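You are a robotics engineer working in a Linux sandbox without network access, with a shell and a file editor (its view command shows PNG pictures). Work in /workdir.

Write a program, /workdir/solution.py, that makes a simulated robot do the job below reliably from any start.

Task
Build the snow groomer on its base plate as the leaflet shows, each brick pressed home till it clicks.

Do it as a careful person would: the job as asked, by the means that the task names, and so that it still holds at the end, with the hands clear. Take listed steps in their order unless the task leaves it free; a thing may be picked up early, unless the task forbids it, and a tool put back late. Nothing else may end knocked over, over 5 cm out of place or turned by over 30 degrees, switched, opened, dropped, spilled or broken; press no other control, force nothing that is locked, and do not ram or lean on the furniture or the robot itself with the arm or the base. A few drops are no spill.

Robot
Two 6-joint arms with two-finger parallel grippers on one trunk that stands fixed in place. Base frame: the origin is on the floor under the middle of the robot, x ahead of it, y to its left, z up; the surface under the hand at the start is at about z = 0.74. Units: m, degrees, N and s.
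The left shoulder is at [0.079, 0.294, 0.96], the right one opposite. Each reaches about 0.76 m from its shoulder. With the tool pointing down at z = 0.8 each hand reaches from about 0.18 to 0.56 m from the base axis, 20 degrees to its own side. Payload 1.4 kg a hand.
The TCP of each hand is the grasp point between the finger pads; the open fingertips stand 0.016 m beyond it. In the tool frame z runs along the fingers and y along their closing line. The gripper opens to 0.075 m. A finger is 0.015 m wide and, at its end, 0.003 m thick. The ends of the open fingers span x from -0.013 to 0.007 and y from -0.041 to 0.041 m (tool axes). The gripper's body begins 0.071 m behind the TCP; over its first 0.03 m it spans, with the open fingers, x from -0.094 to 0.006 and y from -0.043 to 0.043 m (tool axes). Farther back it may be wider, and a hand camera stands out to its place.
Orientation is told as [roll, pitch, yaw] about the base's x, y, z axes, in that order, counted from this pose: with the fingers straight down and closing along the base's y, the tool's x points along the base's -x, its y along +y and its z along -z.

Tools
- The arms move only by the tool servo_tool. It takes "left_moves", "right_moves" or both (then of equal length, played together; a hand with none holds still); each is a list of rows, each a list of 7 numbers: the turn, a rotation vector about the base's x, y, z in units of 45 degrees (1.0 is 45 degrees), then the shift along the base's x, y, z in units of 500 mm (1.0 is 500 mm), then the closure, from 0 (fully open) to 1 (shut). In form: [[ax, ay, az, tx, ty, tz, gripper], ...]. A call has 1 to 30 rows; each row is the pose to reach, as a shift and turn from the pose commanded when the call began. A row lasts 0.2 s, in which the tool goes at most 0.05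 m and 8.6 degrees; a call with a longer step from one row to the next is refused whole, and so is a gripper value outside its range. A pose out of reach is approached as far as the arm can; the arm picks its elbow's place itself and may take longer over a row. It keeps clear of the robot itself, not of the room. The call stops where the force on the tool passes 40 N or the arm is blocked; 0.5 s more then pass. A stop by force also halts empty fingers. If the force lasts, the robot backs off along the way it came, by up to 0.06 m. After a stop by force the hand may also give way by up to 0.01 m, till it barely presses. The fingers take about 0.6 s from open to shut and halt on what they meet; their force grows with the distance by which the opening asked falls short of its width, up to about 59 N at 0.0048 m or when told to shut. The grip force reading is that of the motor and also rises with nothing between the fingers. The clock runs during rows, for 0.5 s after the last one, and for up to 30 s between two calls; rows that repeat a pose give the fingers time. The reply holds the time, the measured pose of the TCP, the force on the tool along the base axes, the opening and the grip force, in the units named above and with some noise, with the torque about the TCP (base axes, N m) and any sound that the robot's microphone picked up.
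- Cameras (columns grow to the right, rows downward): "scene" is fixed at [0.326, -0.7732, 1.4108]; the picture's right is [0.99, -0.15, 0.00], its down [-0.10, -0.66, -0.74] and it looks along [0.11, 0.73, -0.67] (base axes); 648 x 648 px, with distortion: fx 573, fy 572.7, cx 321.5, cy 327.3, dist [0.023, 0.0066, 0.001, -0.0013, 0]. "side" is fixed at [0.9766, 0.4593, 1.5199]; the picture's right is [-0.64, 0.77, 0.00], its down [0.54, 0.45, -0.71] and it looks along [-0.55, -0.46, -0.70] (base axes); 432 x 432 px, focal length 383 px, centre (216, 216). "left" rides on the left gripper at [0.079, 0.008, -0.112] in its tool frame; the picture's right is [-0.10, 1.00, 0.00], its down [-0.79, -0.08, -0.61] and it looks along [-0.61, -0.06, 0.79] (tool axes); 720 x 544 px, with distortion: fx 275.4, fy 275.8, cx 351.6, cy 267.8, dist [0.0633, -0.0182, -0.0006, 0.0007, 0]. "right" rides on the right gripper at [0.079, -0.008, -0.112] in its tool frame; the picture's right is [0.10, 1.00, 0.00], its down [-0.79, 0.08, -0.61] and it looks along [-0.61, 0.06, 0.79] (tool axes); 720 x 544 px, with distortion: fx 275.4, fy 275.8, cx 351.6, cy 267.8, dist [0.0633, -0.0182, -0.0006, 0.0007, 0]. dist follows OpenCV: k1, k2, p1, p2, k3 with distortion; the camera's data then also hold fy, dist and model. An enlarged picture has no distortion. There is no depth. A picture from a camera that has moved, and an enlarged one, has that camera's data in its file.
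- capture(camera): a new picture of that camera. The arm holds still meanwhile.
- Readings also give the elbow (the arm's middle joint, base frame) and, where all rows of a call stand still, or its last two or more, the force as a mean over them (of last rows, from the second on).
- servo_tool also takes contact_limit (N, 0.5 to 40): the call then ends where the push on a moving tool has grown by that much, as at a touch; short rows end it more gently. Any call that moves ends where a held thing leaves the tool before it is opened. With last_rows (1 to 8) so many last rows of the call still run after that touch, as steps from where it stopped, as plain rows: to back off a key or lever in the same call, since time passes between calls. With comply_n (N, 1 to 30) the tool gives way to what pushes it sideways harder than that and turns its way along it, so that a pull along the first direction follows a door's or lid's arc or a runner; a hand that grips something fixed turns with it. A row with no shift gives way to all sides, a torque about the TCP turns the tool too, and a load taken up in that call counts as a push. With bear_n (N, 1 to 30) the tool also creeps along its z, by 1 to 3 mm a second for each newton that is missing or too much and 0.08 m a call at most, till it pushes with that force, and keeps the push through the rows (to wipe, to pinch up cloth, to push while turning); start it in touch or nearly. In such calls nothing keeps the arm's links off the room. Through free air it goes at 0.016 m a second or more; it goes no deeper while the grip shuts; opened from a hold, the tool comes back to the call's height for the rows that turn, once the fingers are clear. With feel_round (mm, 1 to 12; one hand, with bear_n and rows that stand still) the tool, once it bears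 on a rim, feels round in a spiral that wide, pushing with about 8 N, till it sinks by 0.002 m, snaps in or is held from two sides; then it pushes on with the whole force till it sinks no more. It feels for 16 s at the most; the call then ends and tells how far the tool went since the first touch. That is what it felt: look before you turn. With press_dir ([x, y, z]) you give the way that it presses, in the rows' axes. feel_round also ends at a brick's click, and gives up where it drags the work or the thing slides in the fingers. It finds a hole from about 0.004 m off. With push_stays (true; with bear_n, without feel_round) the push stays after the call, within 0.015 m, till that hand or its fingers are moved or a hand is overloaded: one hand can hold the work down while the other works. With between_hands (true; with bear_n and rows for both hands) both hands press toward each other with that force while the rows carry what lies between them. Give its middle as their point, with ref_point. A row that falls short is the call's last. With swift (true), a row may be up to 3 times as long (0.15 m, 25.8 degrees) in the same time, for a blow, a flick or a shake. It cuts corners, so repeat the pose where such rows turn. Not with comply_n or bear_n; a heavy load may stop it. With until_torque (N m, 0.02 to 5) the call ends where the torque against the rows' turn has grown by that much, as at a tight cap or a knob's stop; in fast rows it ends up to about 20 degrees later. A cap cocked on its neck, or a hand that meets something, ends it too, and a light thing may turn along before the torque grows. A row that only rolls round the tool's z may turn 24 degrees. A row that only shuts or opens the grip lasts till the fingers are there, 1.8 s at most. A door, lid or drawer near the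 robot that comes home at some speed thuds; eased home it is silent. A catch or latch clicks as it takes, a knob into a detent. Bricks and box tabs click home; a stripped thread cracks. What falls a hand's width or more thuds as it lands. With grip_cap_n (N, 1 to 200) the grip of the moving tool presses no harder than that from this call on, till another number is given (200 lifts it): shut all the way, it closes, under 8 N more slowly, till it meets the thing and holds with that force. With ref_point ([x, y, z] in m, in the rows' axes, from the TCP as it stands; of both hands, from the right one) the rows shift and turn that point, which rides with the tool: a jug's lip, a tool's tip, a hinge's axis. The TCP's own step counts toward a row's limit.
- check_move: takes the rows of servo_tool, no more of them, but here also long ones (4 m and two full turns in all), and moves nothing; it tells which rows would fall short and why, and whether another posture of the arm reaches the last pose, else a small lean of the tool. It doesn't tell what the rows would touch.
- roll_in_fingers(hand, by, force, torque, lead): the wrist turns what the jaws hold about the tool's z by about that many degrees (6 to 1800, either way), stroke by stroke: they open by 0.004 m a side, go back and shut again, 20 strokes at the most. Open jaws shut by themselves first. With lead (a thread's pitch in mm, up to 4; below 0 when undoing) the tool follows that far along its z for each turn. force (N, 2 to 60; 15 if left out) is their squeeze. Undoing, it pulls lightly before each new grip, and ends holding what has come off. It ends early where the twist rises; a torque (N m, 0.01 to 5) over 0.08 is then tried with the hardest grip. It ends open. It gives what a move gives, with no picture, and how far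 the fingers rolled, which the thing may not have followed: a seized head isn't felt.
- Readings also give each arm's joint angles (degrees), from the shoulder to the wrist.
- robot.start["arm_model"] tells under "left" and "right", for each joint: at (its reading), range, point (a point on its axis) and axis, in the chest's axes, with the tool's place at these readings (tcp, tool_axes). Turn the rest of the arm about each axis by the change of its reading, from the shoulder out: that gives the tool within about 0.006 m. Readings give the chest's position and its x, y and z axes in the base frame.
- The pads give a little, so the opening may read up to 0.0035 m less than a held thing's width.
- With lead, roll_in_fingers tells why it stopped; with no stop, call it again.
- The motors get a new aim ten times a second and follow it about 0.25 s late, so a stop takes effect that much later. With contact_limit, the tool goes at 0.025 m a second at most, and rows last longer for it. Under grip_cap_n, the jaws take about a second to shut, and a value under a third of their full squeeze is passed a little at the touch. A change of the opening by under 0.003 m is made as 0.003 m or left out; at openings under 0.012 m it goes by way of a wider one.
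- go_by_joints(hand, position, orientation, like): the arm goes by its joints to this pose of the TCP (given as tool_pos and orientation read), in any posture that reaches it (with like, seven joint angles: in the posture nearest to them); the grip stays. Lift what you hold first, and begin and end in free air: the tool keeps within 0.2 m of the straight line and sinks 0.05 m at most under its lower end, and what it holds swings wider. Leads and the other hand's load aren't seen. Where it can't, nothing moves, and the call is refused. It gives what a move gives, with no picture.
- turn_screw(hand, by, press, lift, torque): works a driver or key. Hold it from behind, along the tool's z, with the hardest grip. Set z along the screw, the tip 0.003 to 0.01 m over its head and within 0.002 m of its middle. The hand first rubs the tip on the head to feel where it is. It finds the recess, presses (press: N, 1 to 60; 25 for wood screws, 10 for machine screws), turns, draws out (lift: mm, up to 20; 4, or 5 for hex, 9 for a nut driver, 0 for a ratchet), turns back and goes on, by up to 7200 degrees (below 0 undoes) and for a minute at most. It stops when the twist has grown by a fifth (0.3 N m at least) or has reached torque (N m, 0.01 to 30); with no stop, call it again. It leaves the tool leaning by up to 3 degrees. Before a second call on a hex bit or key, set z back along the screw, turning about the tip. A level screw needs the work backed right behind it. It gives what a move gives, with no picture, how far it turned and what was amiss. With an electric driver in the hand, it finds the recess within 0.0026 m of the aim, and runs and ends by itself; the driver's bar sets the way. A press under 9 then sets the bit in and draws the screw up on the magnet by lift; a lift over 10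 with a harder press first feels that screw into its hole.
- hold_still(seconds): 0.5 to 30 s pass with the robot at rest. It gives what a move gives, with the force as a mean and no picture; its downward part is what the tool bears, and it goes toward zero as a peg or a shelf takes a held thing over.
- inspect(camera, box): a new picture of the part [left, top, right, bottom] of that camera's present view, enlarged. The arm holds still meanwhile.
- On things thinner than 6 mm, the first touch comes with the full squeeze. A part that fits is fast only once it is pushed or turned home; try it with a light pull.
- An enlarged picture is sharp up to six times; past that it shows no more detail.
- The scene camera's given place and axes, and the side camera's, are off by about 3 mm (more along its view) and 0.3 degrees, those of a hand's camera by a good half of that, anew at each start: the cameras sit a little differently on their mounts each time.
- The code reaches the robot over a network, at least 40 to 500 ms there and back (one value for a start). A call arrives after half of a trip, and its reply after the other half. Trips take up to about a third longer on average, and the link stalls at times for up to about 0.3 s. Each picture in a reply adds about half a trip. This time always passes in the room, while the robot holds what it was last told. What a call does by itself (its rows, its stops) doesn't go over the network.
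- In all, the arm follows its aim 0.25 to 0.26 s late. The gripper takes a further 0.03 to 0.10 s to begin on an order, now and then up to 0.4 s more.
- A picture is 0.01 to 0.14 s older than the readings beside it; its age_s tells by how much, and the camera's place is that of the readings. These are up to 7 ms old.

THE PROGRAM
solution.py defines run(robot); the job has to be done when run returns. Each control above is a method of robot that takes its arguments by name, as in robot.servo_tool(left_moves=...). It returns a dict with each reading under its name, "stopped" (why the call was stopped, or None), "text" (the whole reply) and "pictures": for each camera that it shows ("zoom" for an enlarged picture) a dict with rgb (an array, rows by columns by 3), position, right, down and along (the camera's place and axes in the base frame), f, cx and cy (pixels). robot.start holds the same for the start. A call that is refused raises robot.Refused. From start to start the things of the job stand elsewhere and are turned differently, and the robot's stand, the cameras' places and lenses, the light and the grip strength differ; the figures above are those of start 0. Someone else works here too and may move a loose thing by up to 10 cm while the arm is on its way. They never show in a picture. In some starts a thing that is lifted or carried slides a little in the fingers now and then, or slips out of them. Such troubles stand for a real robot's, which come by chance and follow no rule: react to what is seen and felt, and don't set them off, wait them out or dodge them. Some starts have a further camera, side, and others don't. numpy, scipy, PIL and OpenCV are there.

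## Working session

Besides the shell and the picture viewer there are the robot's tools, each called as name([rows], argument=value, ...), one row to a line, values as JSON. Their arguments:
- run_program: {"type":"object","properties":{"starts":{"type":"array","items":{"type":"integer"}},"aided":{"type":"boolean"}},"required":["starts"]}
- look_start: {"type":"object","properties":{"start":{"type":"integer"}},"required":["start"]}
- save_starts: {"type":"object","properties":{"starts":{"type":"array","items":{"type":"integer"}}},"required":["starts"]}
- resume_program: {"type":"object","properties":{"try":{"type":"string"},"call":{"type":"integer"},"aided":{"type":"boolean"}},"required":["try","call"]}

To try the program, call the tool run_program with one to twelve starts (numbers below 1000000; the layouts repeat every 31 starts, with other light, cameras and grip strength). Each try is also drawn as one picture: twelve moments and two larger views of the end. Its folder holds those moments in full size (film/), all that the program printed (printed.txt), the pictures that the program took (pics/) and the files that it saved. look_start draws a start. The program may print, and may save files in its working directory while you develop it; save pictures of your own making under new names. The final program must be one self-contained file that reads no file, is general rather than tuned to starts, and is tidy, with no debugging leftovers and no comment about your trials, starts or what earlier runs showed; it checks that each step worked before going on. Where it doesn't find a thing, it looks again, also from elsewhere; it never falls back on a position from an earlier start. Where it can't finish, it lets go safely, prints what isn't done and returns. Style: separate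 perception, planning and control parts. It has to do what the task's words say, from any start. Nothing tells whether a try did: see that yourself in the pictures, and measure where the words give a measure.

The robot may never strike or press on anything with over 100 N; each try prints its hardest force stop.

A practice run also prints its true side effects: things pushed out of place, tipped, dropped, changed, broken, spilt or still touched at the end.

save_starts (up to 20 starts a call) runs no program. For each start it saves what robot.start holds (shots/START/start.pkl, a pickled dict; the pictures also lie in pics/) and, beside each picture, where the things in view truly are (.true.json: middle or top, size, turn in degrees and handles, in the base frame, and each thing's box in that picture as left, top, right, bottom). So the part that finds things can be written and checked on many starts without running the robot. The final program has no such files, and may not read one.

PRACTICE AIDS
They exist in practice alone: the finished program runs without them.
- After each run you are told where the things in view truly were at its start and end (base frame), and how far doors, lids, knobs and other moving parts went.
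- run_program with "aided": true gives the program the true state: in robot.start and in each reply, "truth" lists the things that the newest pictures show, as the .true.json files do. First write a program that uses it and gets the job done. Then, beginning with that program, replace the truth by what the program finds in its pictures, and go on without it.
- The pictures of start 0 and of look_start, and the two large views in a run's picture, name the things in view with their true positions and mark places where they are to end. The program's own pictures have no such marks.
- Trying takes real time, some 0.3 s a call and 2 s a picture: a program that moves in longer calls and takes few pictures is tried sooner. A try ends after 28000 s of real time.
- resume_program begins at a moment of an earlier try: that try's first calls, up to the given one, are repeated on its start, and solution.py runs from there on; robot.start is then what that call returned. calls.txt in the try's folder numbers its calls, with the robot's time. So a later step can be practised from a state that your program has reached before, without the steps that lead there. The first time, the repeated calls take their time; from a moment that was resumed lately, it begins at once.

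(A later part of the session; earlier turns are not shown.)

```bash
cd /workdir; cat src/h_arm.py src/i_work.py src/j_job.py
```

```text
# ======================================================================================
# Control: moving and looking with one arm
# ======================================================================================

class Link:
    """Passes calls to the robot and keeps its newest readings."""

    def __init__(self, robot):
        self.robot, self.readings = robot, dict(robot.start)
        self.clicks = 0

    def call(self, name, **arguments):
        reply = getattr(self.robot, name)(**arguments)
        self.readings.update(reply)
        self.clicks += any("heard" in line and "click" in line for line in reply["text"].splitlines())
        return reply


def zoom_box(view, points, least, most_zoom=5.5):
    """A box of the view's proportions round these points, no smaller than `least` pixels across."""
    pixels = view.project(points).clip(0, view.size)
    low, high = pixels.min(0), pixels.max(0)
    share = np.clip(max(((high - low) / view.size).max(), least / view.size[0]), 1 / most_zoom, 1)
    half = view.size * share / 2
    middle = np.clip((low + high) / 2, half, view.size - half)
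    return [int(round(edge)) for edge in np.r_[middle - half, middle + half]]


class Camera:
    def __init__(self, link, name):
        self.link, self.name = link, name
        self.lens = View(link.readings["pictures"][name])

    def look(self, points=None, least=0):
        """A new picture, enlarged round the points if any are given."""
        if points is None:
            return View(self.link.call("capture", camera=self.name)["pictures"][self.name])
        box = zoom_box(self.lens, points, least)
        return View(self.link.call("inspect", camera=self.name, box=box)["pictures"]["zoom"])


class Arm(Camera):
    """One arm and its camera. Poses given to it and told by it are true ones, as far as its errors are known."""

    ROW_SHIFT, ROW_TURN = 0.04, np.radians(7.5)

    def __init__(self, link, name):
        super().__init__(link, name)
        kinematics = Kinematics(link.readings["arm_model"][name], np.array(link.readings["chest position"]))
        self.model = ArmModel(kinematics, inv(self.read) @ self.lens.told)
        self.closure = 0.0

    def __repr__(self):
        return self.name + " hand"

    def reading(self, what):
        return self.link.readings[f"{self.name}_{what}"]

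    @property
    def read(self):
        rotation = Rotation.from_euler("xyz", self.reading("orientation"), degrees=True).as_matrix()
        return frame(self.reading("tool_pos"), rotation @ TOOL_DOWN)

    @property
    def q(self):
        return np.radians(self.reading("joint angles"))[self.model.kinematics.used]

    @property
    def opening(self):
        return float(self.reading("opening"))

    @property
    def force(self):
        return np.array(self.reading("contact_force"))

    @property
    def pose(self):
        return self.model.correction(self.q) @ self.read

    def as_read(self, pose):
        """What the readings will tell when the hand truly has this pose."""
        q = self.model.joints(pose)
        return inv(self.model.correction(self.q if np.isnan(q).any() else q)) @ pose

    def play(self, reads, **options):
        """Sends a list of read poses as the rows of one call."""
        now = self.read
        rows = [[*(np.degrees(rotvec(p[:3, :3] @ now[:3, :3].T)) / 45), *((p - now)[:3, 3] / 0.5), self.closure]
                for p in reads]
        return self.link.call("servo_tool", **{self.name + "_moves": np.array(rows).tolist()}, **options)

    def rows_through(self, reads, row_shift):
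        rows, start = [], self.read
        for goal in reads:
            distance, angle = gap(start, goal)
            count = int(np.ceil(max(distance / row_shift, angle / self.ROW_TURN, 1e-9)))
            shift, rotation = (goal - start)[:3, 3], rotvec(goal[:3, :3] @ start[:3, :3].T)
            rows += [frame(start[:3, 3] + shift * k / count, turn(rotation * k / count) @ start[:3, :3])
                     for k in range(1, count + 1)]
            start = goal
        return rows

    def move(self, *goals, row_shift=ROW_SHIFT, **options):
        """Goes through the poses in straight lines; ends early where a call is stopped."""
        rows = self.rows_through([self.as_read(goal) for goal in goals], row_shift)
        while True:
            reply = self.play(rows[:30], **options)
            if len(rows) <= 30 or reply["stopped"] or "out of reach" in reply["text"]:
                return reply
            rows = self.rows_through(rows[30:], row_shift * 1.01)

    def settle(self, goal, within=0.0008, tries=3):
        for _ in range(tries):
            distance, angle = gap(self.pose, goal)
            if distance < within and angle < np.radians(0.5):
                break
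            self.move(goal)

    def set_opening(self, opening):
        """The opening that the next rows will ask for."""
        self.closure = float(np.clip(1 - opening / OPEN, 0, 1))

    def grip(self, opening, **options):
        self.set_opening(opening)
        return self.play([self.read], **options)

    def mounted(self, view):
        """Puts a view of this hand's camera where it truly is, and marks what the hand hides in it."""
        mount = self.model.true_mount()
        view.q, view.read = self.q, view.told @ inv(self.model.mount)
        view.tool = self.model.correction(view.q) @ view.read
        view.pose, view.leeway = view.tool @ mount, self.model.leeway
        view.blockers = [hull_planes(apply(inv(mount), block)) for block in hand_blocks(self.opening, 0.001)]
        view.hand_mask = np.any([silhouette(view, apply(view.tool, block))
                                 for block in hand_blocks(self.opening, 0.004)], axis=0)
        return view

    def look(self, points=None, least=0):
        self.lens.pose = self.pose @ self.model.true_mount()
        return self.mounted(super().look(points, least))


# ======================================================================================
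# Control: taking, setting down and pressing home
# ======================================================================================

DOWN = [0.0, 0.0, -1.0]


class Mishap(Exception):
    """A step went wrong; what the world no longer knows has been struck from it."""


@dataclass
class Load:
    brick: Brick
    grasp: Grasp
    held: np.ndarray        # the brick's pose in the tool's frame
    score: float = 1.0


class Hand(Arm):
    """An arm with its skills. Each looks before it acts, checks the outcome and raises Mishap if that is wrong."""

    def __init__(self, link, name, world):
        super().__init__(link, name)
        self.world, self.load, self.parked = world, None, False

    # ---- getting about

    def checked(self, reply):
        if self.load and ("left the tool" in reply["text"] or self.opening < self.load.grasp.width - 0.006):
            brick, self.load = self.load.brick, None
            raise Mishap(f"the {brick.shape} slipped out of the {self}")
        return reply

    def go(self, goal, over=0.012):
        """Goes up, across and down to the goal, clear of all known things."""
        points = hand_points(0.03, OPEN)
        if self.load:
            points = np.r_[points, apply(self.load.held, footing(self.load.brick.shape))]
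        self.parked = False
        poses = route(self.model, self.pose, goal, points, self.world, over)
        if self.checked(self.move(*poses, row_shift=0.026 if self.load else self.ROW_SHIFT))["stopped"]:
            raise Mishap(f"the {self} was stopped on its way")

    def park(self):
        if not self.parked:
            self.go(stance(self.model, 25 * np.sign(self.model.base[1]), 0.24, 0.26, 15), 0.04)
            self.parked = True

    def rise(self, height):
        return self.checked(self.move(within_reach(self.model, raised(self.pose, height)), row_shift=0.015))

    def lower(self, goal, limit):
        """Goes to the goal unless it touches something first; tells whether it did touch."""
        return bool(self.checked(self.move(goal, row_shift=0.005, contact_limit=limit))["stopped"])

    # ---- taking

    def close_on(self, target, grasp):
        """Comes down from over the target pose and shuts the fingers there."""
        if self.lower(raised(target, 0.007 * grasp.touch), 8) and (self.pose - target)[2, 3] > 0.003 + 0.007 * grasp.touch:
            self.rise(0.03)
            raise Mishap(f"the {self} touched something on its way down")
        if grasp.touch:
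            self.settle(raised(target, 0.007), 0.0006)
            if not self.lower(raised(target, -0.006), 3) or (self.pose - target)[2, 3] > 0.003:
                self.rise(0.03)
                raise Mishap(f"the {self} didn't come down on the face that it aimed at")
        self.grip(0)
        if not -0.0042 < self.opening - grasp.width < 0.002:
            width = self.opening
            self.grip(grasp.opening)
            self.rise(0.035)
            raise Mishap(f"the {self} shut at {width * 1000:.0f} mm instead of {grasp.width * 1000:.0f} mm")

    def aim(self, pose, grasp, locate, over):
        """Hovers over a thing till a look confirms where it is; returns its pose as this hand sees it."""
        self.set_opening(grasp.opening)
        self.go(raised(pose @ grasp.approach, over + 0.008))
        for span in (0.016, 0.005, 0.004):
            pose = locate(pose, span)
            hover = raised(pose @ grasp.approach, over)
            if span < 0.01 and np.linalg.norm((hover - self.pose)[:2, 3]) < 0.003:
                break
            self.move(hover)
        return pose

    def pick(self, brick, grasp):
        world, shape = self.world, brick.shape

        def locate(pose, span):
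            view = self.look(apply(pose, shape.outline * (1 + (span + 0.004) / shape.half.min() * np.r_[1, 1, 0])), 150)
            pose, score = fit_near(view, shape, pose, span, world.things(brick))
            if score < 0.5:
                world.loose.remove(brick)
                raise Mishap(f"the {shape} isn't where it was")
            brick.pose = world.level(pose)
            return pose

        pose = self.aim(brick.pose, grasp, locate, 0.016 if grasp.width == STUD_PAIR else 0.028)
        self.close_on(pose @ grasp.approach, grasp)
        held = inv(self.pose) @ pose @ grasp.approach @ inv(grasp.pose)
        held[1, 3] = inv(grasp.pose)[1, 3]
        world.loose.remove(brick)
        self.load = Load(brick, grasp, held)
        self.rise(0.03)
        self.look_at_load()

    def look_at_load(self, more=np.zeros((0, 3))):
        """Measures how the brick sits in the fingers, in a view that also shows the further points."""
        load = self.load
        view = self.look(np.r_[apply(self.pose @ load.held, load.brick.shape.outline * 1.3), more], 150)
        held, score = fit_held(view, load.brick.shape, load.held, load.score)
        if score < 0.4:
            raise Mishap(f"the {load.brick.shape} doesn't show in the {self} as it should")
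        load.held, load.score = held, score
        return view

    # ---- setting down

    def let_go(self, opening):
        self.load = None
        self.grip(opening)
        self.rise(0.04)

    def put(self, goal):
        load = self.load
        self.go(raised(goal, 0.034) @ inv(load.held))
        self.look_at_load()
        if self.lower(raised(goal, 0.012) @ inv(load.held), 8) or (
                self.lower(raised(goal, -0.012) @ inv(load.held), 4) and (self.pose @ load.held - goal)[2, 3] > 0.009):
            self.rise(0.03)
            raise Mishap(f"something is in the way of the {load.brick.shape}")
        load.brick.pose = self.world.level(self.pose @ load.held)
        self.world.loose.append(load.brick)
        self.let_go(load.grasp.opening)

    def locate_plate(self, pose, span, view=None, others=()):
        world = self.world
        view = view or self.look(apply(pose, BASE_PLATE.corners), 300)
        pose, score = fit_model(view, world.model(), pose, [*others, *world.bricks()], span)
        if score < 0.55:
            world.plate_lost = True
            raise Mishap("the base plate isn't where it was")
        world.plate = world.level(pose)
        return pose

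    def drag(self, grasp, goal):
        """Slides the plate over the mat by two rows of its studs."""
        world = self.world
        pose = self.aim(world.plate, grasp, lambda pose, span: self.locate_plate(pose, 0.6 * span), 0.016)
        self.close_on(pose @ grasp.pose, grasp)
        held, slack = inv(self.pose) @ pose, inv(world.plate) @ pose
        reply = self.move(*(plate_path(world.plate, goal, 9)[1:] @ slack @ inv(held)), row_shift=0.012)
        world.plate = world.level(self.pose @ held)
        self.grip(grasp.opening)
        self.rise(0.05)
        self.locate_plate(world.plate, 0.008)
        if reply["stopped"]:
            raise Mishap("the base plate didn't slide all the way")


class Insertion:
    """Brings the brick in a hand over its place, lines it up by sight and presses it till it clicks."""

    HOVER = STUD_HEIGHT + 0.003

    def __init__(self, hand, seat, place):
        self.hand, self.world, self.seat, self.place = hand, hand.world, seat, place
        self.load, self.plate = hand.load, hand.world.plate
        self.clicks = hand.link.clicks

    @property
    def clicked(self):
        return self.hand.link.clicks > self.clicks

    def tool_for(self, shift):
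        """The tool's pose with the brick shifted so from its place, in the plate's axes."""
        return self.plate @ shifted(self.place, shift) @ inv(self.load.held)

    def measure(self, span=0.0):
        """Looks at brick and plate in one picture; returns the brick's pose from its place."""
        around = (self.place[:2, 3] + box_points((-0.045, -0.045), (0.045, 0.045))).clip(-BASE_PLATE.half, BASE_PLATE.half)
        view = self.hand.look_at_load(apply(self.plate, np.c_[around, [THIN] * len(around)]))
        brick = view.tool @ self.load.held
        self.plate = self.hand.locate_plate(self.plate, span or 0.003, view, [(self.seat.shape, brick)])
        return inv(self.plate @ self.place) @ brick

    def offset(self, error):
        """How far, sideways, the worst corner of the brick is from where it belongs."""
        sockets = self.seat.shape.studs * [1, 1, 0]
        return np.linalg.norm((apply(error, sockets) - sockets)[:, :2], axis=1).max()

    def way_in(self):
        """The shift at which the brick is over its neighbours and clear of their walls."""
        blocks, foot = built_before(self.seat), apply(raised(self.place, self.HOVER), footing(self.seat.shape))
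        asides = sorted(box_points((-0.002, -0.002), (0.002, 0.002), 0.0019), key=np.linalg.norm)
        aside = max(asides, key=lambda a: min(blocks.room(foot + np.r_[a, 0]).min().round(4), 0.002))
        return np.r_[aside, self.HOVER + max(blocks.lift(foot, 0.012), 0) + 0.007]

    def step_to(self, shift):
        """Moves the brick to that shift from its place; an error of turn that is too small to matter is left."""
        hand, goal = self.hand, self.tool_for(shift)
        if gap(goal, hand.pose)[1] < np.radians(0.4):
            goal = shifted(hand.pose, ((goal - hand.pose) @ self.load.held)[:3, 3])
        return hand.checked(hand.move(goal, row_shift=0.006))

    def approach(self):
        hand, shift = self.hand, self.way_in()
        hand.go(self.tool_for(shift + UP * 0.008))
        self.measure(0.009)
        self.step_to(shift)
        self.measure()
        if spare_room(built_before(self.seat), self.place @ inv(self.load.held), self.load.grasp,
                      self.load.grasp.release).min() < -0.0015:
            raise Mishap(f"the {self.seat.shape} sits in the fingers so that they would meet the model")
        if hand.lower(self.tool_for(np.r_[shift[:2], self.HOVER]), 8):
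            hand.rise(shift[2] + 0.01)
            raise Mishap(f"the {self.seat.shape} touched something on its way in")

    def line_up(self, error):
        """Brings the brick as well over its studs as the arm can place it in free air."""
        for _ in range(3):
            if (self.offset(error) < 0.0009 and self.offset(frame(rotation=error[:3, :3])) < 0.0003
                    and tilt_of(error) < np.radians(1)):
                break
            self.step_to(UP * self.HOVER)
            error = self.measure()

    def bear(self, force, rows=10, slide=np.zeros(3), **options):
        hand = self.hand
        if not self.clicked:
            reads = [shifted(hand.read, slide * (k + 1) / rows) for k in range(rows)]
            hand.checked(hand.play(reads, bear_n=force, press_dir=DOWN, **options))

    def ease(self):
        """Takes the push off."""
        hand = self.hand
        hand.play([raised(hand.read, max(0, hand.force[2]) / 1500)])

    def on_studs(self, error):
        return self.clicked or error[2, 3] < 0.0034 and self.offset(error) < 0.0006

    def engage(self):
        """Gets the brick's sockets onto the studs; tells whether they hold."""
        error = self.measure()
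        for attempt in range(6):
            self.line_up(error)
            self.bear(10, 12)
            error = self.measure()
            if not self.on_studs(error):
                if (attempt + LEAFLET.index(self.seat)) % 2:
                    self.bear(20, 5, feel_round=3)
                else:
                    miss = (self.plate @ self.place)[:3, :2] @ error[:2, 3]
                    self.bear(10, 15, -miss - 0.003 * unit(miss))
                error = self.measure()
            if self.on_studs(error):
                return True
            self.ease()
            self.hand.rise(0.005)
            error = self.measure()
            if self.on_studs(error):
                return True
        return False

    def press(self):
        hand = self.hand
        self.bear(30, 15)
        if not self.clicked:
            self.measure()
            hand.checked(hand.play([raised(hand.read, -0.001 * k) for k in range(1, 16)]))
            self.measure()

    def run(self):
        hand, grasp = self.hand, self.load.grasp
        self.approach()
        if not self.engage():
            hand.rise(0.04)
            raise Mishap(f"the {self.seat.shape} doesn't go onto its studs")
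        self.press()
        self.ease()
        wide = spare_room(built_before(self.seat), self.place @ inv(self.load.held), grasp, grasp.opening).min() > 0
        hand.let_go(grasp.opening if wide else grasp.release)
        self.world.built.append(self.seat)
        if not self.clicked:
            print(f"the {self.seat.shape} didn't click")


# ======================================================================================
# The job
# ======================================================================================

class Job:
    def __init__(self, robot):
        link = Link(robot)
        self.world = World()
        self.hands = [Hand(link, name, self.world) for name in ("right", "left")]
        self.fixed = [Camera(link, name) for name in ("scene", "side") if name in robot.start["pictures"]]
        self.planner = Planner([hand.model for hand in self.hands], self.world)
        self.active = self.hands[0]

    def use(self, hand):
        """Gives the table to one hand, or to none."""
        for other in self.hands:
            if other is not hand:
                other.park()
        self.active = hand or self.active
        return hand

    def calibrate(self):
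        """Each hand looks at the plate from several postures, which tells where it truly is for given readings."""
        world, sightings = self.world, []

        def sight(hand, pose, wides):
            hand.go(pose, 0.06)
            wides.append(hand.look())
            found = find_plate(hand, wides[-1], world)
            if found:
                plate, view = found
                sightings.append(Sighting(hand.model, view.q, view.read, inv(view.pose) @ plate))
                world.plate = calibrate(sightings)
                world.table = world.plate[2, 3]
            return found

        for hand in self.hands:
            self.use(hand)
            wides, inward = [], -np.sign(hand.model.base[1])
            if not any(sight(hand, stance(hand.model, inward * azimuth, radius, 0.3, 25), wides)
                       for azimuth, radius in ((0, 0.22), (20, 0.3), (35, 0.36), (-15, 0.36))):
                raise Mishap(f"the {hand} finds no base plate")
            for pose in calibration_poses(hand.model, world.plate, 5):
                sight(hand, pose, wides)
            hand.model.tips = find_fingertips(wides, hand.model.mount, hand.opening)
            world.plate = calibrate(sightings)
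            hand.model.leeway = np.array([0.03, 0.03, 0.01, 0.02, 0.02, 0.2])
            self.look_round(hand, stance(hand.model, 0, 0.22, 0.32, 22), own_side=True)

    def look_round(self, camera, pose=None, own_side=False):
        """Brings the world up to date with what one camera sees."""
        world = self.world
        self.use(None if pose is None else camera)
        if pose is not None:
            camera.go(pose, 0.04)
        wide = camera.look()
        colours = Colours(wide, world.table)
        world.mat.add(wide, colours, world.table)
        if world.plate_lost:
            found = find_plate(camera, wide, world)
            if not found:
                return
            world.plate, world.plate_lost, self.planner.site = world.level(found[0]), False, None
        world.loose[:] = [brick for brick in world.loose if not is_gone(wide, colours, brick.shape, brick.pose)]
        finds = find_bricks(camera, wide, colours, world, lambda spot: not own_side or spot[1] * camera.model.base[1] > -0.005)
        world.add(finds)

    def take_stock(self):
        """Looks from one place after another till the plate and all bricks that are still needed are found."""
        hands = sorted(self.hands, key=lambda hand: hand is not self.active)
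        places = [(hand, stance(hand.model, 0, 0.22, 0.32, 22)) for hand in hands] + [(camera, None) for camera in self.fixed]
        places += [(hand, stance(hand.model, -np.sign(hand.model.base[1]) * azimuth, radius, height, tilt))
                   for radius, height, tilt in ((0.38, 0.24, 35), (0.24, 0.18, 5), (0.48, 0.16, 40))
                   for hand in hands for azimuth in (25, -5, -30)]
        for camera, pose in places:
            self.look_round(camera, pose)
            if not self.world.plate_lost and not self.world.missing():
                return

    def hand_of(self, step):
        return self.use(next(hand for hand in self.hands if hand.model is step.hold.arm))

    def carry_out(self, step):
        hand = self.hand_of(step)
        if step.brick is None:
            hand.drag(step.hold.grasp, step.goal)
            return
        hand.pick(step.brick, step.hold.grasp)
        if step.seat:
            Insertion(hand, step.seat, step.goal).run()
        else:
            hand.put(step.goal)

    def set_aside(self, hand):
        load = hand.load
        grasp = Grasp(inv(load.held), inv(load.held), load.grasp.width, load.grasp.opening, 0, np.inf, load.grasp.touch)
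        load.brick.pose = self.world.level(hand.pose @ load.held)
        step = self.planner.clear(load.brick, np.zeros((0, 3)), [Hold(0, hand.model, grasp)])
        hand.put(step.goal)

    def build(self):
        world, doubt, mishaps = self.world, False, 0
        for _ in range(90):
            step = None
            if not world.to_build() or mishaps > 5:
                return
            try:
                if self.active.load:
                    self.set_aside(self.active)
                if doubt or world.plate_lost or world.to_build()[0].shape in world.missing():
                    self.take_stock()
                doubt, step = False, self.planner.next_step()
                if step is None:
                    print("no way on")
                    return
                self.carry_out(step)
            except Mishap as mishap:
                print(mishap)
                doubt, mishaps = True, mishaps + 1
                if step:
                    self.planner.shun(step)

    def run(self):
        self.calibrate()
        if self.world.missing():
            self.take_stock()
        self.build()
        self.use(None)
        for seat in self.world.to_build():
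            print(f"not done: step {seat.step}, the {seat.shape}")


def run(robot):
    Job(robot).run()
```

```bash
cd /workdir; cat src/c_vision.py src/e_calib.py
```

```text
# ======================================================================================
# Perception: fitting known shapes to pictures
# ======================================================================================

def camera_pose(picture):
    left, _, right = np.linalg.svd(np.c_[picture["right"], picture["down"], picture["along"]])
    return frame(picture["position"], left @ right)


class View:
    """An undistorted picture. `pose` is the camera's place in the frame that things are given in."""

    def __init__(self, picture):
        self.rgb = np.asarray(picture["rgb"], np.uint8)
        self.f = np.array([picture["f"], picture.get("fy", picture["f"])], float)
        self.c = np.array([picture["cx"], picture["cy"]], float)
        self.size = np.array(self.rgb.shape[1::-1])
        self.valid = np.ones(self.rgb.shape[:2], np.uint8)
        if np.any(picture.get("dist", 0)):
            matrix = np.array([[self.f[0], 0, self.c[0]], [0, self.f[1], self.c[1]], [0, 0, 1]])
            maps = cv2.initUndistortRectifyMap(matrix, np.array(picture["dist"], float), None, matrix,
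                                               tuple(self.size), cv2.CV_32FC1)
            self.rgb = cv2.remap(self.rgb, *maps, cv2.INTER_CUBIC, borderMode=cv2.BORDER_REPLICATE)
            self.valid = cv2.remap(self.valid, *maps, cv2.INTER_NEAREST)
        self.pose = self.told = camera_pose(picture)
        self.log = cv2.GaussianBlur(np.log(self.rgb.astype(np.float32) + 12), (0, 0), 0.8)
        self.blockers = []      # convex things that ride with the camera, as planes in its frame
        self.hand_mask = np.zeros(self.valid.shape, bool)
        self.leeway = np.array([0.03, 0.03, 0.01, 0.02, 0.02, 0.2])     # how far off things may seem in it
        self._fields = {}

    @property
    def eye(self):
        return self.pose[:3, 3]

    def pixels(self, local):
        return local[..., :2] / np.maximum(local[..., 2:], 1e-3) * self.f + self.c

    def project(self, points):
        return self.pixels(apply(inv(self.pose), points))

    def onto_level(self, pixels, z):
        rays = np.concatenate([(pixels - self.c) / self.f, np.ones_like(pixels[..., :1])], -1) @ self.pose[:3, :3].T
        return self.eye + rays * (z - self.eye[2]) / np.minimum(rays[..., 2:], -1e-6)

    def inside(self, pixels, border=3):
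        return ((pixels >= border) & (pixels < self.size - 1 - border)).all(-1)

    def at(self, image, pixels):
        column, row = np.moveaxis(np.clip(pixels + 0.5, 0, self.size - 1).astype(int), -1, 0)
        return image[row, column]

    def scale(self, point):
        """Pixels to a metre at that point."""
        return self.f[0] / max(apply(inv(self.pose), point)[2], 0.03)

    def edge_field(self, blur):
        """Edge directions as doubled-angle vectors of length up to 1, whatever the contrast."""
        blur = 2 ** (round(2 * np.log2(max(blur, 0.5))) / 2)
        if not self._fields:
            gx, gy = cv2.Sobel(self.log, -1, 1, 0) / 8, cv2.Sobel(self.log, -1, 0, 1) / 8
            power = (gx * gx + gy * gy).sum(2)
            weight = 1 / (power + 0.015 ** 2 + 3 * np.median(power))
            self._fields[0] = np.dstack([(gx * gx - gy * gy).sum(2) * weight, 2 * (gx * gy).sum(2) * weight])
        if blur not in self._fields:
            doubled = cv2.GaussianBlur(self._fields[0], (0, 0), blur) * max(1, blur / 1.5) ** 0.7
            doubled[[0, -1]] = doubled[:, [0, -1]] = 0
            self._fields[blur] = doubled
        return self._fields[blur]


def behind_planes(planes, points, eye):
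    """Which points a convex body hides from the eye."""
    height = points @ planes[:, :3].T + planes[:, 3] + 0.00005
    rate = (eye - points) @ planes[:, :3].T
    rate[abs(rate) < 1e-9] = 1e-9
    reach = -height / rate
    enter = np.where(rate < 0, reach, 0).max(1).clip(0)
    return enter < np.where(rate > 0, reach, 1).min(1).clip(None, 1)


def behind_studs(studs, points, eye):
    """Which points the studs on one top face hide from the eye."""
    hidden = np.zeros(len(points), bool)
    ray = eye - points
    rise = np.where(abs(ray[:, 2]) < 1e-9, 1e-9, ray[:, 2])
    ends = np.sort((studs[0, 2] + np.array([0, STUD_HEIGHT - 0.0001]) - points[:, 2:]) / rise[:, None]).clip(0, 1)
    low = np.flatnonzero(ends[:, 1] > ends[:, 0])
    flat, offset = ray[low, None, :2], studs[None, :, :2] - points[low, None, :2]
    share = ((offset * flat).sum(2) / ((flat * flat).sum(2) + 1e-12)).clip(ends[low, :1], ends[low, 1:])
    hidden[low] = (((offset - share[..., None] * flat) ** 2).sum(2) < (STUD_RADIUS - 0.0002) ** 2).any(1)
    return hidden


def hidden_by(view, points, others):
    """Which points lie behind the other things, given as (shape, pose), or behind the hand."""
    hidden = np.zeros(len(points), bool)
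    for shape, pose in others:
        local, eye = apply(inv(pose), points), apply(inv(pose), view.eye)
        hidden |= behind_planes(shape.planes, local, eye) | behind_studs(shape.studs, local, eye)
    local = apply(inv(view.pose), points)
    for planes in view.blockers:
        hidden |= behind_planes(planes, local, np.zeros(3))
    return hidden


class Edges:
    """The edge points of a rigid group of shapes that show in a view when it stands near `pose`."""

    def __init__(self, view, parts, pose, others=(), border=3):
        points, tangents, on_body, owner = [], [], [], []
        for index, (shape, place) in enumerate(parts):
            p, t, b = shape.points, shape.tangents, shape.on_body
            if shape.form == "round":
                eye = apply(inv(pose @ place), view.eye)
                side = unit(np.cross(UP, eye)) * shape.radius * 1.01
                for foot in (side, -side):
                    more, along = line_samples(foot, foot + UP * shape.height, 0.0015)
                    p, t, b = np.r_[p, more], np.r_[t, along], np.r_[b, np.ones(len(more), bool)]
            points.append(apply(place, p))
            tangents.append(t @ place[:3, :3].T)
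            on_body.append(b)
            owner.append(np.full(len(p), index))
        points, tangents, on_body, owner = map(np.concatenate, (points, tangents, on_body, owner))
        world = apply(pose, points)
        seen = view.inside(view.project(world), border)
        seen[seen] = ~hidden_by(view, world[seen], [(s, pose @ p) for s, p in parts] + list(others))
        self.view = view
        self.points, self.tangents, self.on_body, self.owner = points[seen], tangents[seen], on_body[seen], owner[seen]

    def __len__(self):
        return len(self.points)

    def _project(self, poses, pick=slice(None)):
        """Pixels and unit normals of the points, and the points in the camera's frame."""
        to_camera = inv(self.view.pose) @ poses
        rotation = np.swapaxes(to_camera[..., :3, :3], -1, -2)
        local = self.points[pick] @ rotation + to_camera[..., None, :3, 3]
        along = self.tangents[pick] @ rotation
        along = unit(along[..., :2] * local[..., 2:] - local[..., :2] * along[..., 2:])
        return self.view.pixels(local), along[..., ::-1] * [-1, 1], local

    def agreement(self, poses, blur=1.0, pick=slice(None)):
        """For each point, how well the picture's edge direction agrees with it (-1 to 1)."""
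        pixels, normal, _ = self._project(poses, pick)
        doubled = self.view.at(self.view.edge_field(blur), pixels)
        nx, ny = normal[..., 0], normal[..., 1]
        return doubled[..., 0] * (nx * nx - ny * ny) + doubled[..., 1] * 2 * nx * ny

    def score(self, poses, blur=1.0, most=None):
        """Mean agreement for one pose or a stack; outlines and studs count alike."""
        poses = np.asarray(poses)
        if poses.ndim == 3 and len(poses) > 1000:
            return np.concatenate([self.score(poses[i:i + 1000], blur, most) for i in range(0, len(poses), 1000)])
        total = np.zeros(poses.shape[:-2])
        for group in (np.flatnonzero(self.on_body), np.flatnonzero(~self.on_body)):
            if most and len(group) > most // 2:
                group = np.random.default_rng(0).choice(group, most // 2, replace=False)
            if len(group):
                total = total + self.agreement(poses, blur, group).sum(-1) / max(len(group), 12) / 2
        return total

    def slopes(self, pose):
        """How far each edge moves across itself in the picture by a twist of the pose."""
        _, normal, local = self._project(pose)
        flat = normal * self.view.f / local[:, 2:]
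        by_shift = np.c_[flat, -(flat * local[:, :2]).sum(1) / local[:, 2]] @ (inv(self.view.pose) @ pose)[:3, :3]
        return np.c_[by_shift, np.cross(self.points, by_shift)]

    def equations(self, pose, reach):
        """The slopes, the offsets to the strongest edges within `reach` pixels, and their weights."""
        pixels, normal, _ = self._project(pose)
        steps = np.arange(-reach - 1, reach + 1.01, 0.5)
        probe = (pixels[:, None] + normal[:, None] * steps[:, None]).astype(np.float32)
        profile = cv2.remap(self.view.log, probe[..., 0], probe[..., 1], cv2.INTER_CUBIC,
                            borderMode=cv2.BORDER_REPLICATE)
        slope = np.linalg.norm(profile[:, 2:] - profile[:, :-2], axis=2)
        middle = slope[:, 1:-1]
        peaks = (middle >= slope[:, :-2]) & (middle > slope[:, 2:])
        merit = peaks * np.sqrt(middle) * np.exp(-0.5 * (steps[2:-2] / reach) ** 2)
        best, rows = merit.argmax(1), np.arange(len(self))
        a, b, c = slope[rows, best], slope[rows, best + 1], slope[rows, best + 2]
        offset = steps[2:-2][best] + (0.25 * (a - c) / np.minimum(a - 2 * b + c, -1e-9)).clip(-0.25, 0.25)
        weight = peaks[rows, best] * b * b / (b * b + 0.04 ** 2)
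        return self.slopes(pose), offset, weight

    def climb(self, pose, leeway, size):
        """Moves the pose uphill on the blurred score, which reaches about `size` pixels, past the nearest edges."""
        slopes, random = self.slopes(pose), np.random.default_rng(0)
        spread = np.linalg.cholesky(np.linalg.inv(slopes.T @ slopes / len(self) / size ** 2 + np.diag(1 / np.square(leeway))))
        moved = np.zeros(6)
        for share in (1, 1, 1, 0.7, 0.7, 0.5, 0.5, 0.35):
            steps = random.normal(size=(50, 6)) @ spread.T * share * 0.45
            tries = moved + np.r_[steps, -steps]
            merit = self.score(pose @ twists(tries), 0.7 * size * share, most=400) - 0.004 * ((tries / leeway) ** 2).sum(1)
            moved = tries[np.argsort(-merit)[:10]].mean(0)
        return pose @ twist(moved)


def refine(views, parts, pose, leeway, others=(), reaches=(4, 3, 2, 1.5, 1.5), prior=None):
    """Moves the pose till the edges fit; `leeway` holds six standard deviations in its own axes."""
    prior, stiffness = pose if prior is None else prior, np.diag(1 / np.square(leeway))
    edges = [e for e in (Edges(view, parts, pose, others) for view in views) if len(e) > 5]
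    for reach in reaches if edges else ():
        slopes, offset, weight = map(np.concatenate, zip(*(e.equations(pose, reach) for e in edges)))
        pull, step = stiffness @ untwist(inv(pose) @ prior), np.zeros(6)
        for width in (reach, reach / 2, reach / 3):
            weighted = slopes.T * (weight / (1 + ((offset - slopes @ step) / width) ** 2) ** 2)
            step = np.linalg.solve(weighted @ slopes + stiffness, weighted @ offset + pull)
        pose = pose @ twist(step)
    return pose


def match(view, parts, pose, others=()):
    edges = Edges(view, parts, pose, others)
    return float(edges.score(pose)) if len(edges) else 0.0


def pose_grid(pose, spans, steps):
    """All poses within the spans (three shifts, three turns, own axes) round a pose."""
    axes = [np.arange(-int(span / step + 0.5), int(span / step + 0.5) + 1) * step if span else [0.0]
            for span, step in zip(spans, steps)]
    return pose @ twists(np.stack(np.meshgrid(*axes, indexing="ij"), -1).reshape(-1, 6))


def search(view, parts, pose, spans, leeway, others=(), step=0.0015, tries=4):
    """The best-fitting pose within the spans round a guess, and its score."""
    edges = Edges(view, parts, pose, others)
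    if len(edges) < 10:
        return pose, 0.0
    extent = max(np.sqrt(edges.points.var(0).sum()) * 1.2, 0.008)
    grid = pose_grid(pose, spans, [step] * 3 + [step / extent] * 3)
    blur = 0.55 * step * view.scale(pose[:3, 3])
    scores = edges.score(grid, blur, most=300)
    found = []
    for _ in range(tries):
        best = grid[scores.argmax()]
        start = edges.climb(best, leeway, max(2.0, 2 * blur))
        fitted = refine([view], parts, start, leeway, others, (max(2.5, blur), 2.5, 2, 1.5, 1.5), best)
        found.append((fitted, match(view, parts, fitted, others)))
        apart = np.linalg.norm(grid[:, :3, 3] - best[:3, 3], axis=1) + extent * np.linalg.norm(
            grid[:, :3, :3] - best[:3, :3], axis=(1, 2)) / np.sqrt(2)
        scores[apart < 2.5 * step] = -np.inf
        if not np.isfinite(scores.max()):
            break
    return max(found, key=lambda f: f[1])


def alone(shape):
    return [(shape, np.eye(4))]


FREE = np.array([0.01, 0.01, 0.01, 0.1, 0.1, 0.1])
ON_TABLE = np.array([0.01, 0.01, 0.002, 0.005, 0.005, 0.2])


# ======================================================================================
# Perception: where the hands truly are
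# ======================================================================================

class ArmModel:
    """How a hand and its camera differ from the motor readings: joint offsets, sag and camera mount."""

    SPREAD = np.r_[np.radians([1.5, 2, 2.5, 3.5, 2.5, 2.5]), np.radians([1.5, 1.5, 1.5]), [0.0025] * 3, [0.003] * 3]

    def __init__(self, kinematics, mount):
        self.kinematics, self.mount, self.base = kinematics, mount, kinematics.base
        self.values = np.zeros(len(self.SPREAD))
        self.leeway = np.array([0.05, 0.05, 0.03, 0.1, 0.1, 0.2])
        self.tips = None        # the middle between the fingertips in the camera's frame

    def offsets(self, q, values=None):
        """True joint angles less read ones."""
        values = self.values if values is None else values
        upper, fore, hand = np.moveaxis(np.sin(np.cumsum((q - self.kinematics.zero)[..., 1:4], -1)), -1, 0)
        sag = np.stack([0 * hand, upper + 0.6 * fore - 1.2, fore - 0.9, hand, 0 * hand, 0 * hand], -1)
        return values[:6] + sag * np.r_[0, values[6:9], 0, 0]

    def correction(self, q, values=None):
        """Takes the read tool pose at these joint angles to the true one."""
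        return self.kinematics.forward(q + self.offsets(q, values)) @ inv(self.kinematics.forward(q))

    def true_mount(self, values=None):
        return self.mount @ twist((self.values if values is None else values)[9:])

    def joints(self, pose):
        """The readings that go with a true pose or a stack of them; NaN where out of reach."""
        true = self.kinematics.inverse(pose)
        return true - self.offsets(true - self.offsets(true))

    def margin(self, pose):
        """How far, in degrees, the pose is from a joint's end or a stretched elbow."""
        q, low = self.joints(pose), self.kinematics.low.copy()
        low[2] = self.kinematics.zero[2] + np.radians(12) + max(0, -self.values[2])
        return np.nan_to_num(np.degrees(np.minimum(q - low, self.kinematics.high - q).min(-1)), nan=-90.0)


def finger_corner(view, guess):
    """The pixel of a finger's corner, or None unless it stands out as a dark wedge against plain ground."""
    grey = cv2.getRectSubPix(view.rgb.mean(2).astype(np.float32), (41, 41), tuple(guess))
    patch = cv2.resize(grey, None, fx=5, fy=5, interpolation=cv2.INTER_CUBIC)
    finger, ground = np.percentile(patch[150:], 10), np.median(patch[:100])
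    dark = regions(patch < (finger + ground) / 2)
    if not dark or ground < 1.5 * finger:
        return None
    column, row = pixels_of(dark[0]).T
    corner = np.array([column[row < row.min() + 12].mean(), row.min()])
    distance = np.linalg.norm(np.stack(np.meshgrid(*[np.arange(205)] * 2), -1) - corner, axis=2)
    around = patch[(distance < 35) & ~morph(dark[0], cv2.MORPH_DILATE, 21)]
    if abs(corner - 102).max() > 50 or not 0.24 < dark[0][distance < 35].mean() < 0.36:
        return None
    return guess + (corner - 102) / 5 if np.percentile(around, 97) < 1.35 * np.percentile(around, 3) else None


def find_fingertips(views, mount, opening):
    """The middle between the open fingers' corners in the camera's frame, or None."""
    lens, across, rays = views[0], np.array([0, (opening + FINGER[0, 3]) / 2, 0]), []
    for side in (-1, 1):
        guess = lens.pixels(apply(inv(mount), FINGER_POINT + side * across))
        corners = [c for c in (finger_corner(view, guess) for view in views) if c is not None]
        if not corners:
            return None
        rays.append(np.r_[(np.median(corners, axis=0) - lens.c) / lens.f, 1])
    depths = np.linalg.lstsq(np.c_[-rays[0], rays[1]], 2 * across @ mount[:3, :3], rcond=None)[0]
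    middle = depths @ rays / 2
    return middle if np.linalg.norm(apply(mount, middle) - FINGER_POINT) < 0.012 else None


@dataclass
class Sighting:
    """The base plate's pose in a hand camera's frame, with the arm's readings at that moment."""
    model: ArmModel
    q: np.ndarray
    read: np.ndarray
    plate: np.ndarray

    def seen(self, values=None):
        return self.model.correction(self.q, values) @ self.read @ self.model.true_mount(values) @ self.plate


def calibrate(sightings):
    """Fits the arms' errors so that all sightings show one level plate, and returns its pose."""
    arms = list(dict.fromkeys(s.model for s in sightings))

    def unpack(x):
        return upright(*x[:4]), dict(zip(arms, x[4:].reshape(len(arms), -1)))

    def misfit(x):
        plate, values = unpack(x)
        terms = [v / ArmModel.SPREAD for v in values.values()] + [[(plate[2, 3] - TABLE) / 0.01]]
        for s in sightings:
            shift = 0.0007 + 0.002 * np.linalg.norm(s.plate[:3, 3])
            terms.append(untwist(inv(plate) @ s.seen(values[s.model])) / np.r_[[shift] * 3, [0.004] * 3])
            terms.append((s.model.correction(s.q, values[s.model]) @ s.read - s.read)[:3, 3] / 0.02)
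        for arm in arms:
            if arm.tips is not None:
                terms.append((apply(arm.true_mount(values[arm]), arm.tips) - FINGER_POINT) / 0.0002)
        return np.concatenate(terms)

    guess = sightings[0].seen()
    start = np.concatenate([[*guess[:2, 3], TABLE, yaw_of(guess)]] + [arm.values for arm in arms])
    plate, values = unpack(least_squares(misfit, start, x_scale=0.003, loss="soft_l1", f_scale=2.0, max_nfev=25).x)
    for arm in arms:
        arm.values = values[arm]
    return plate
```

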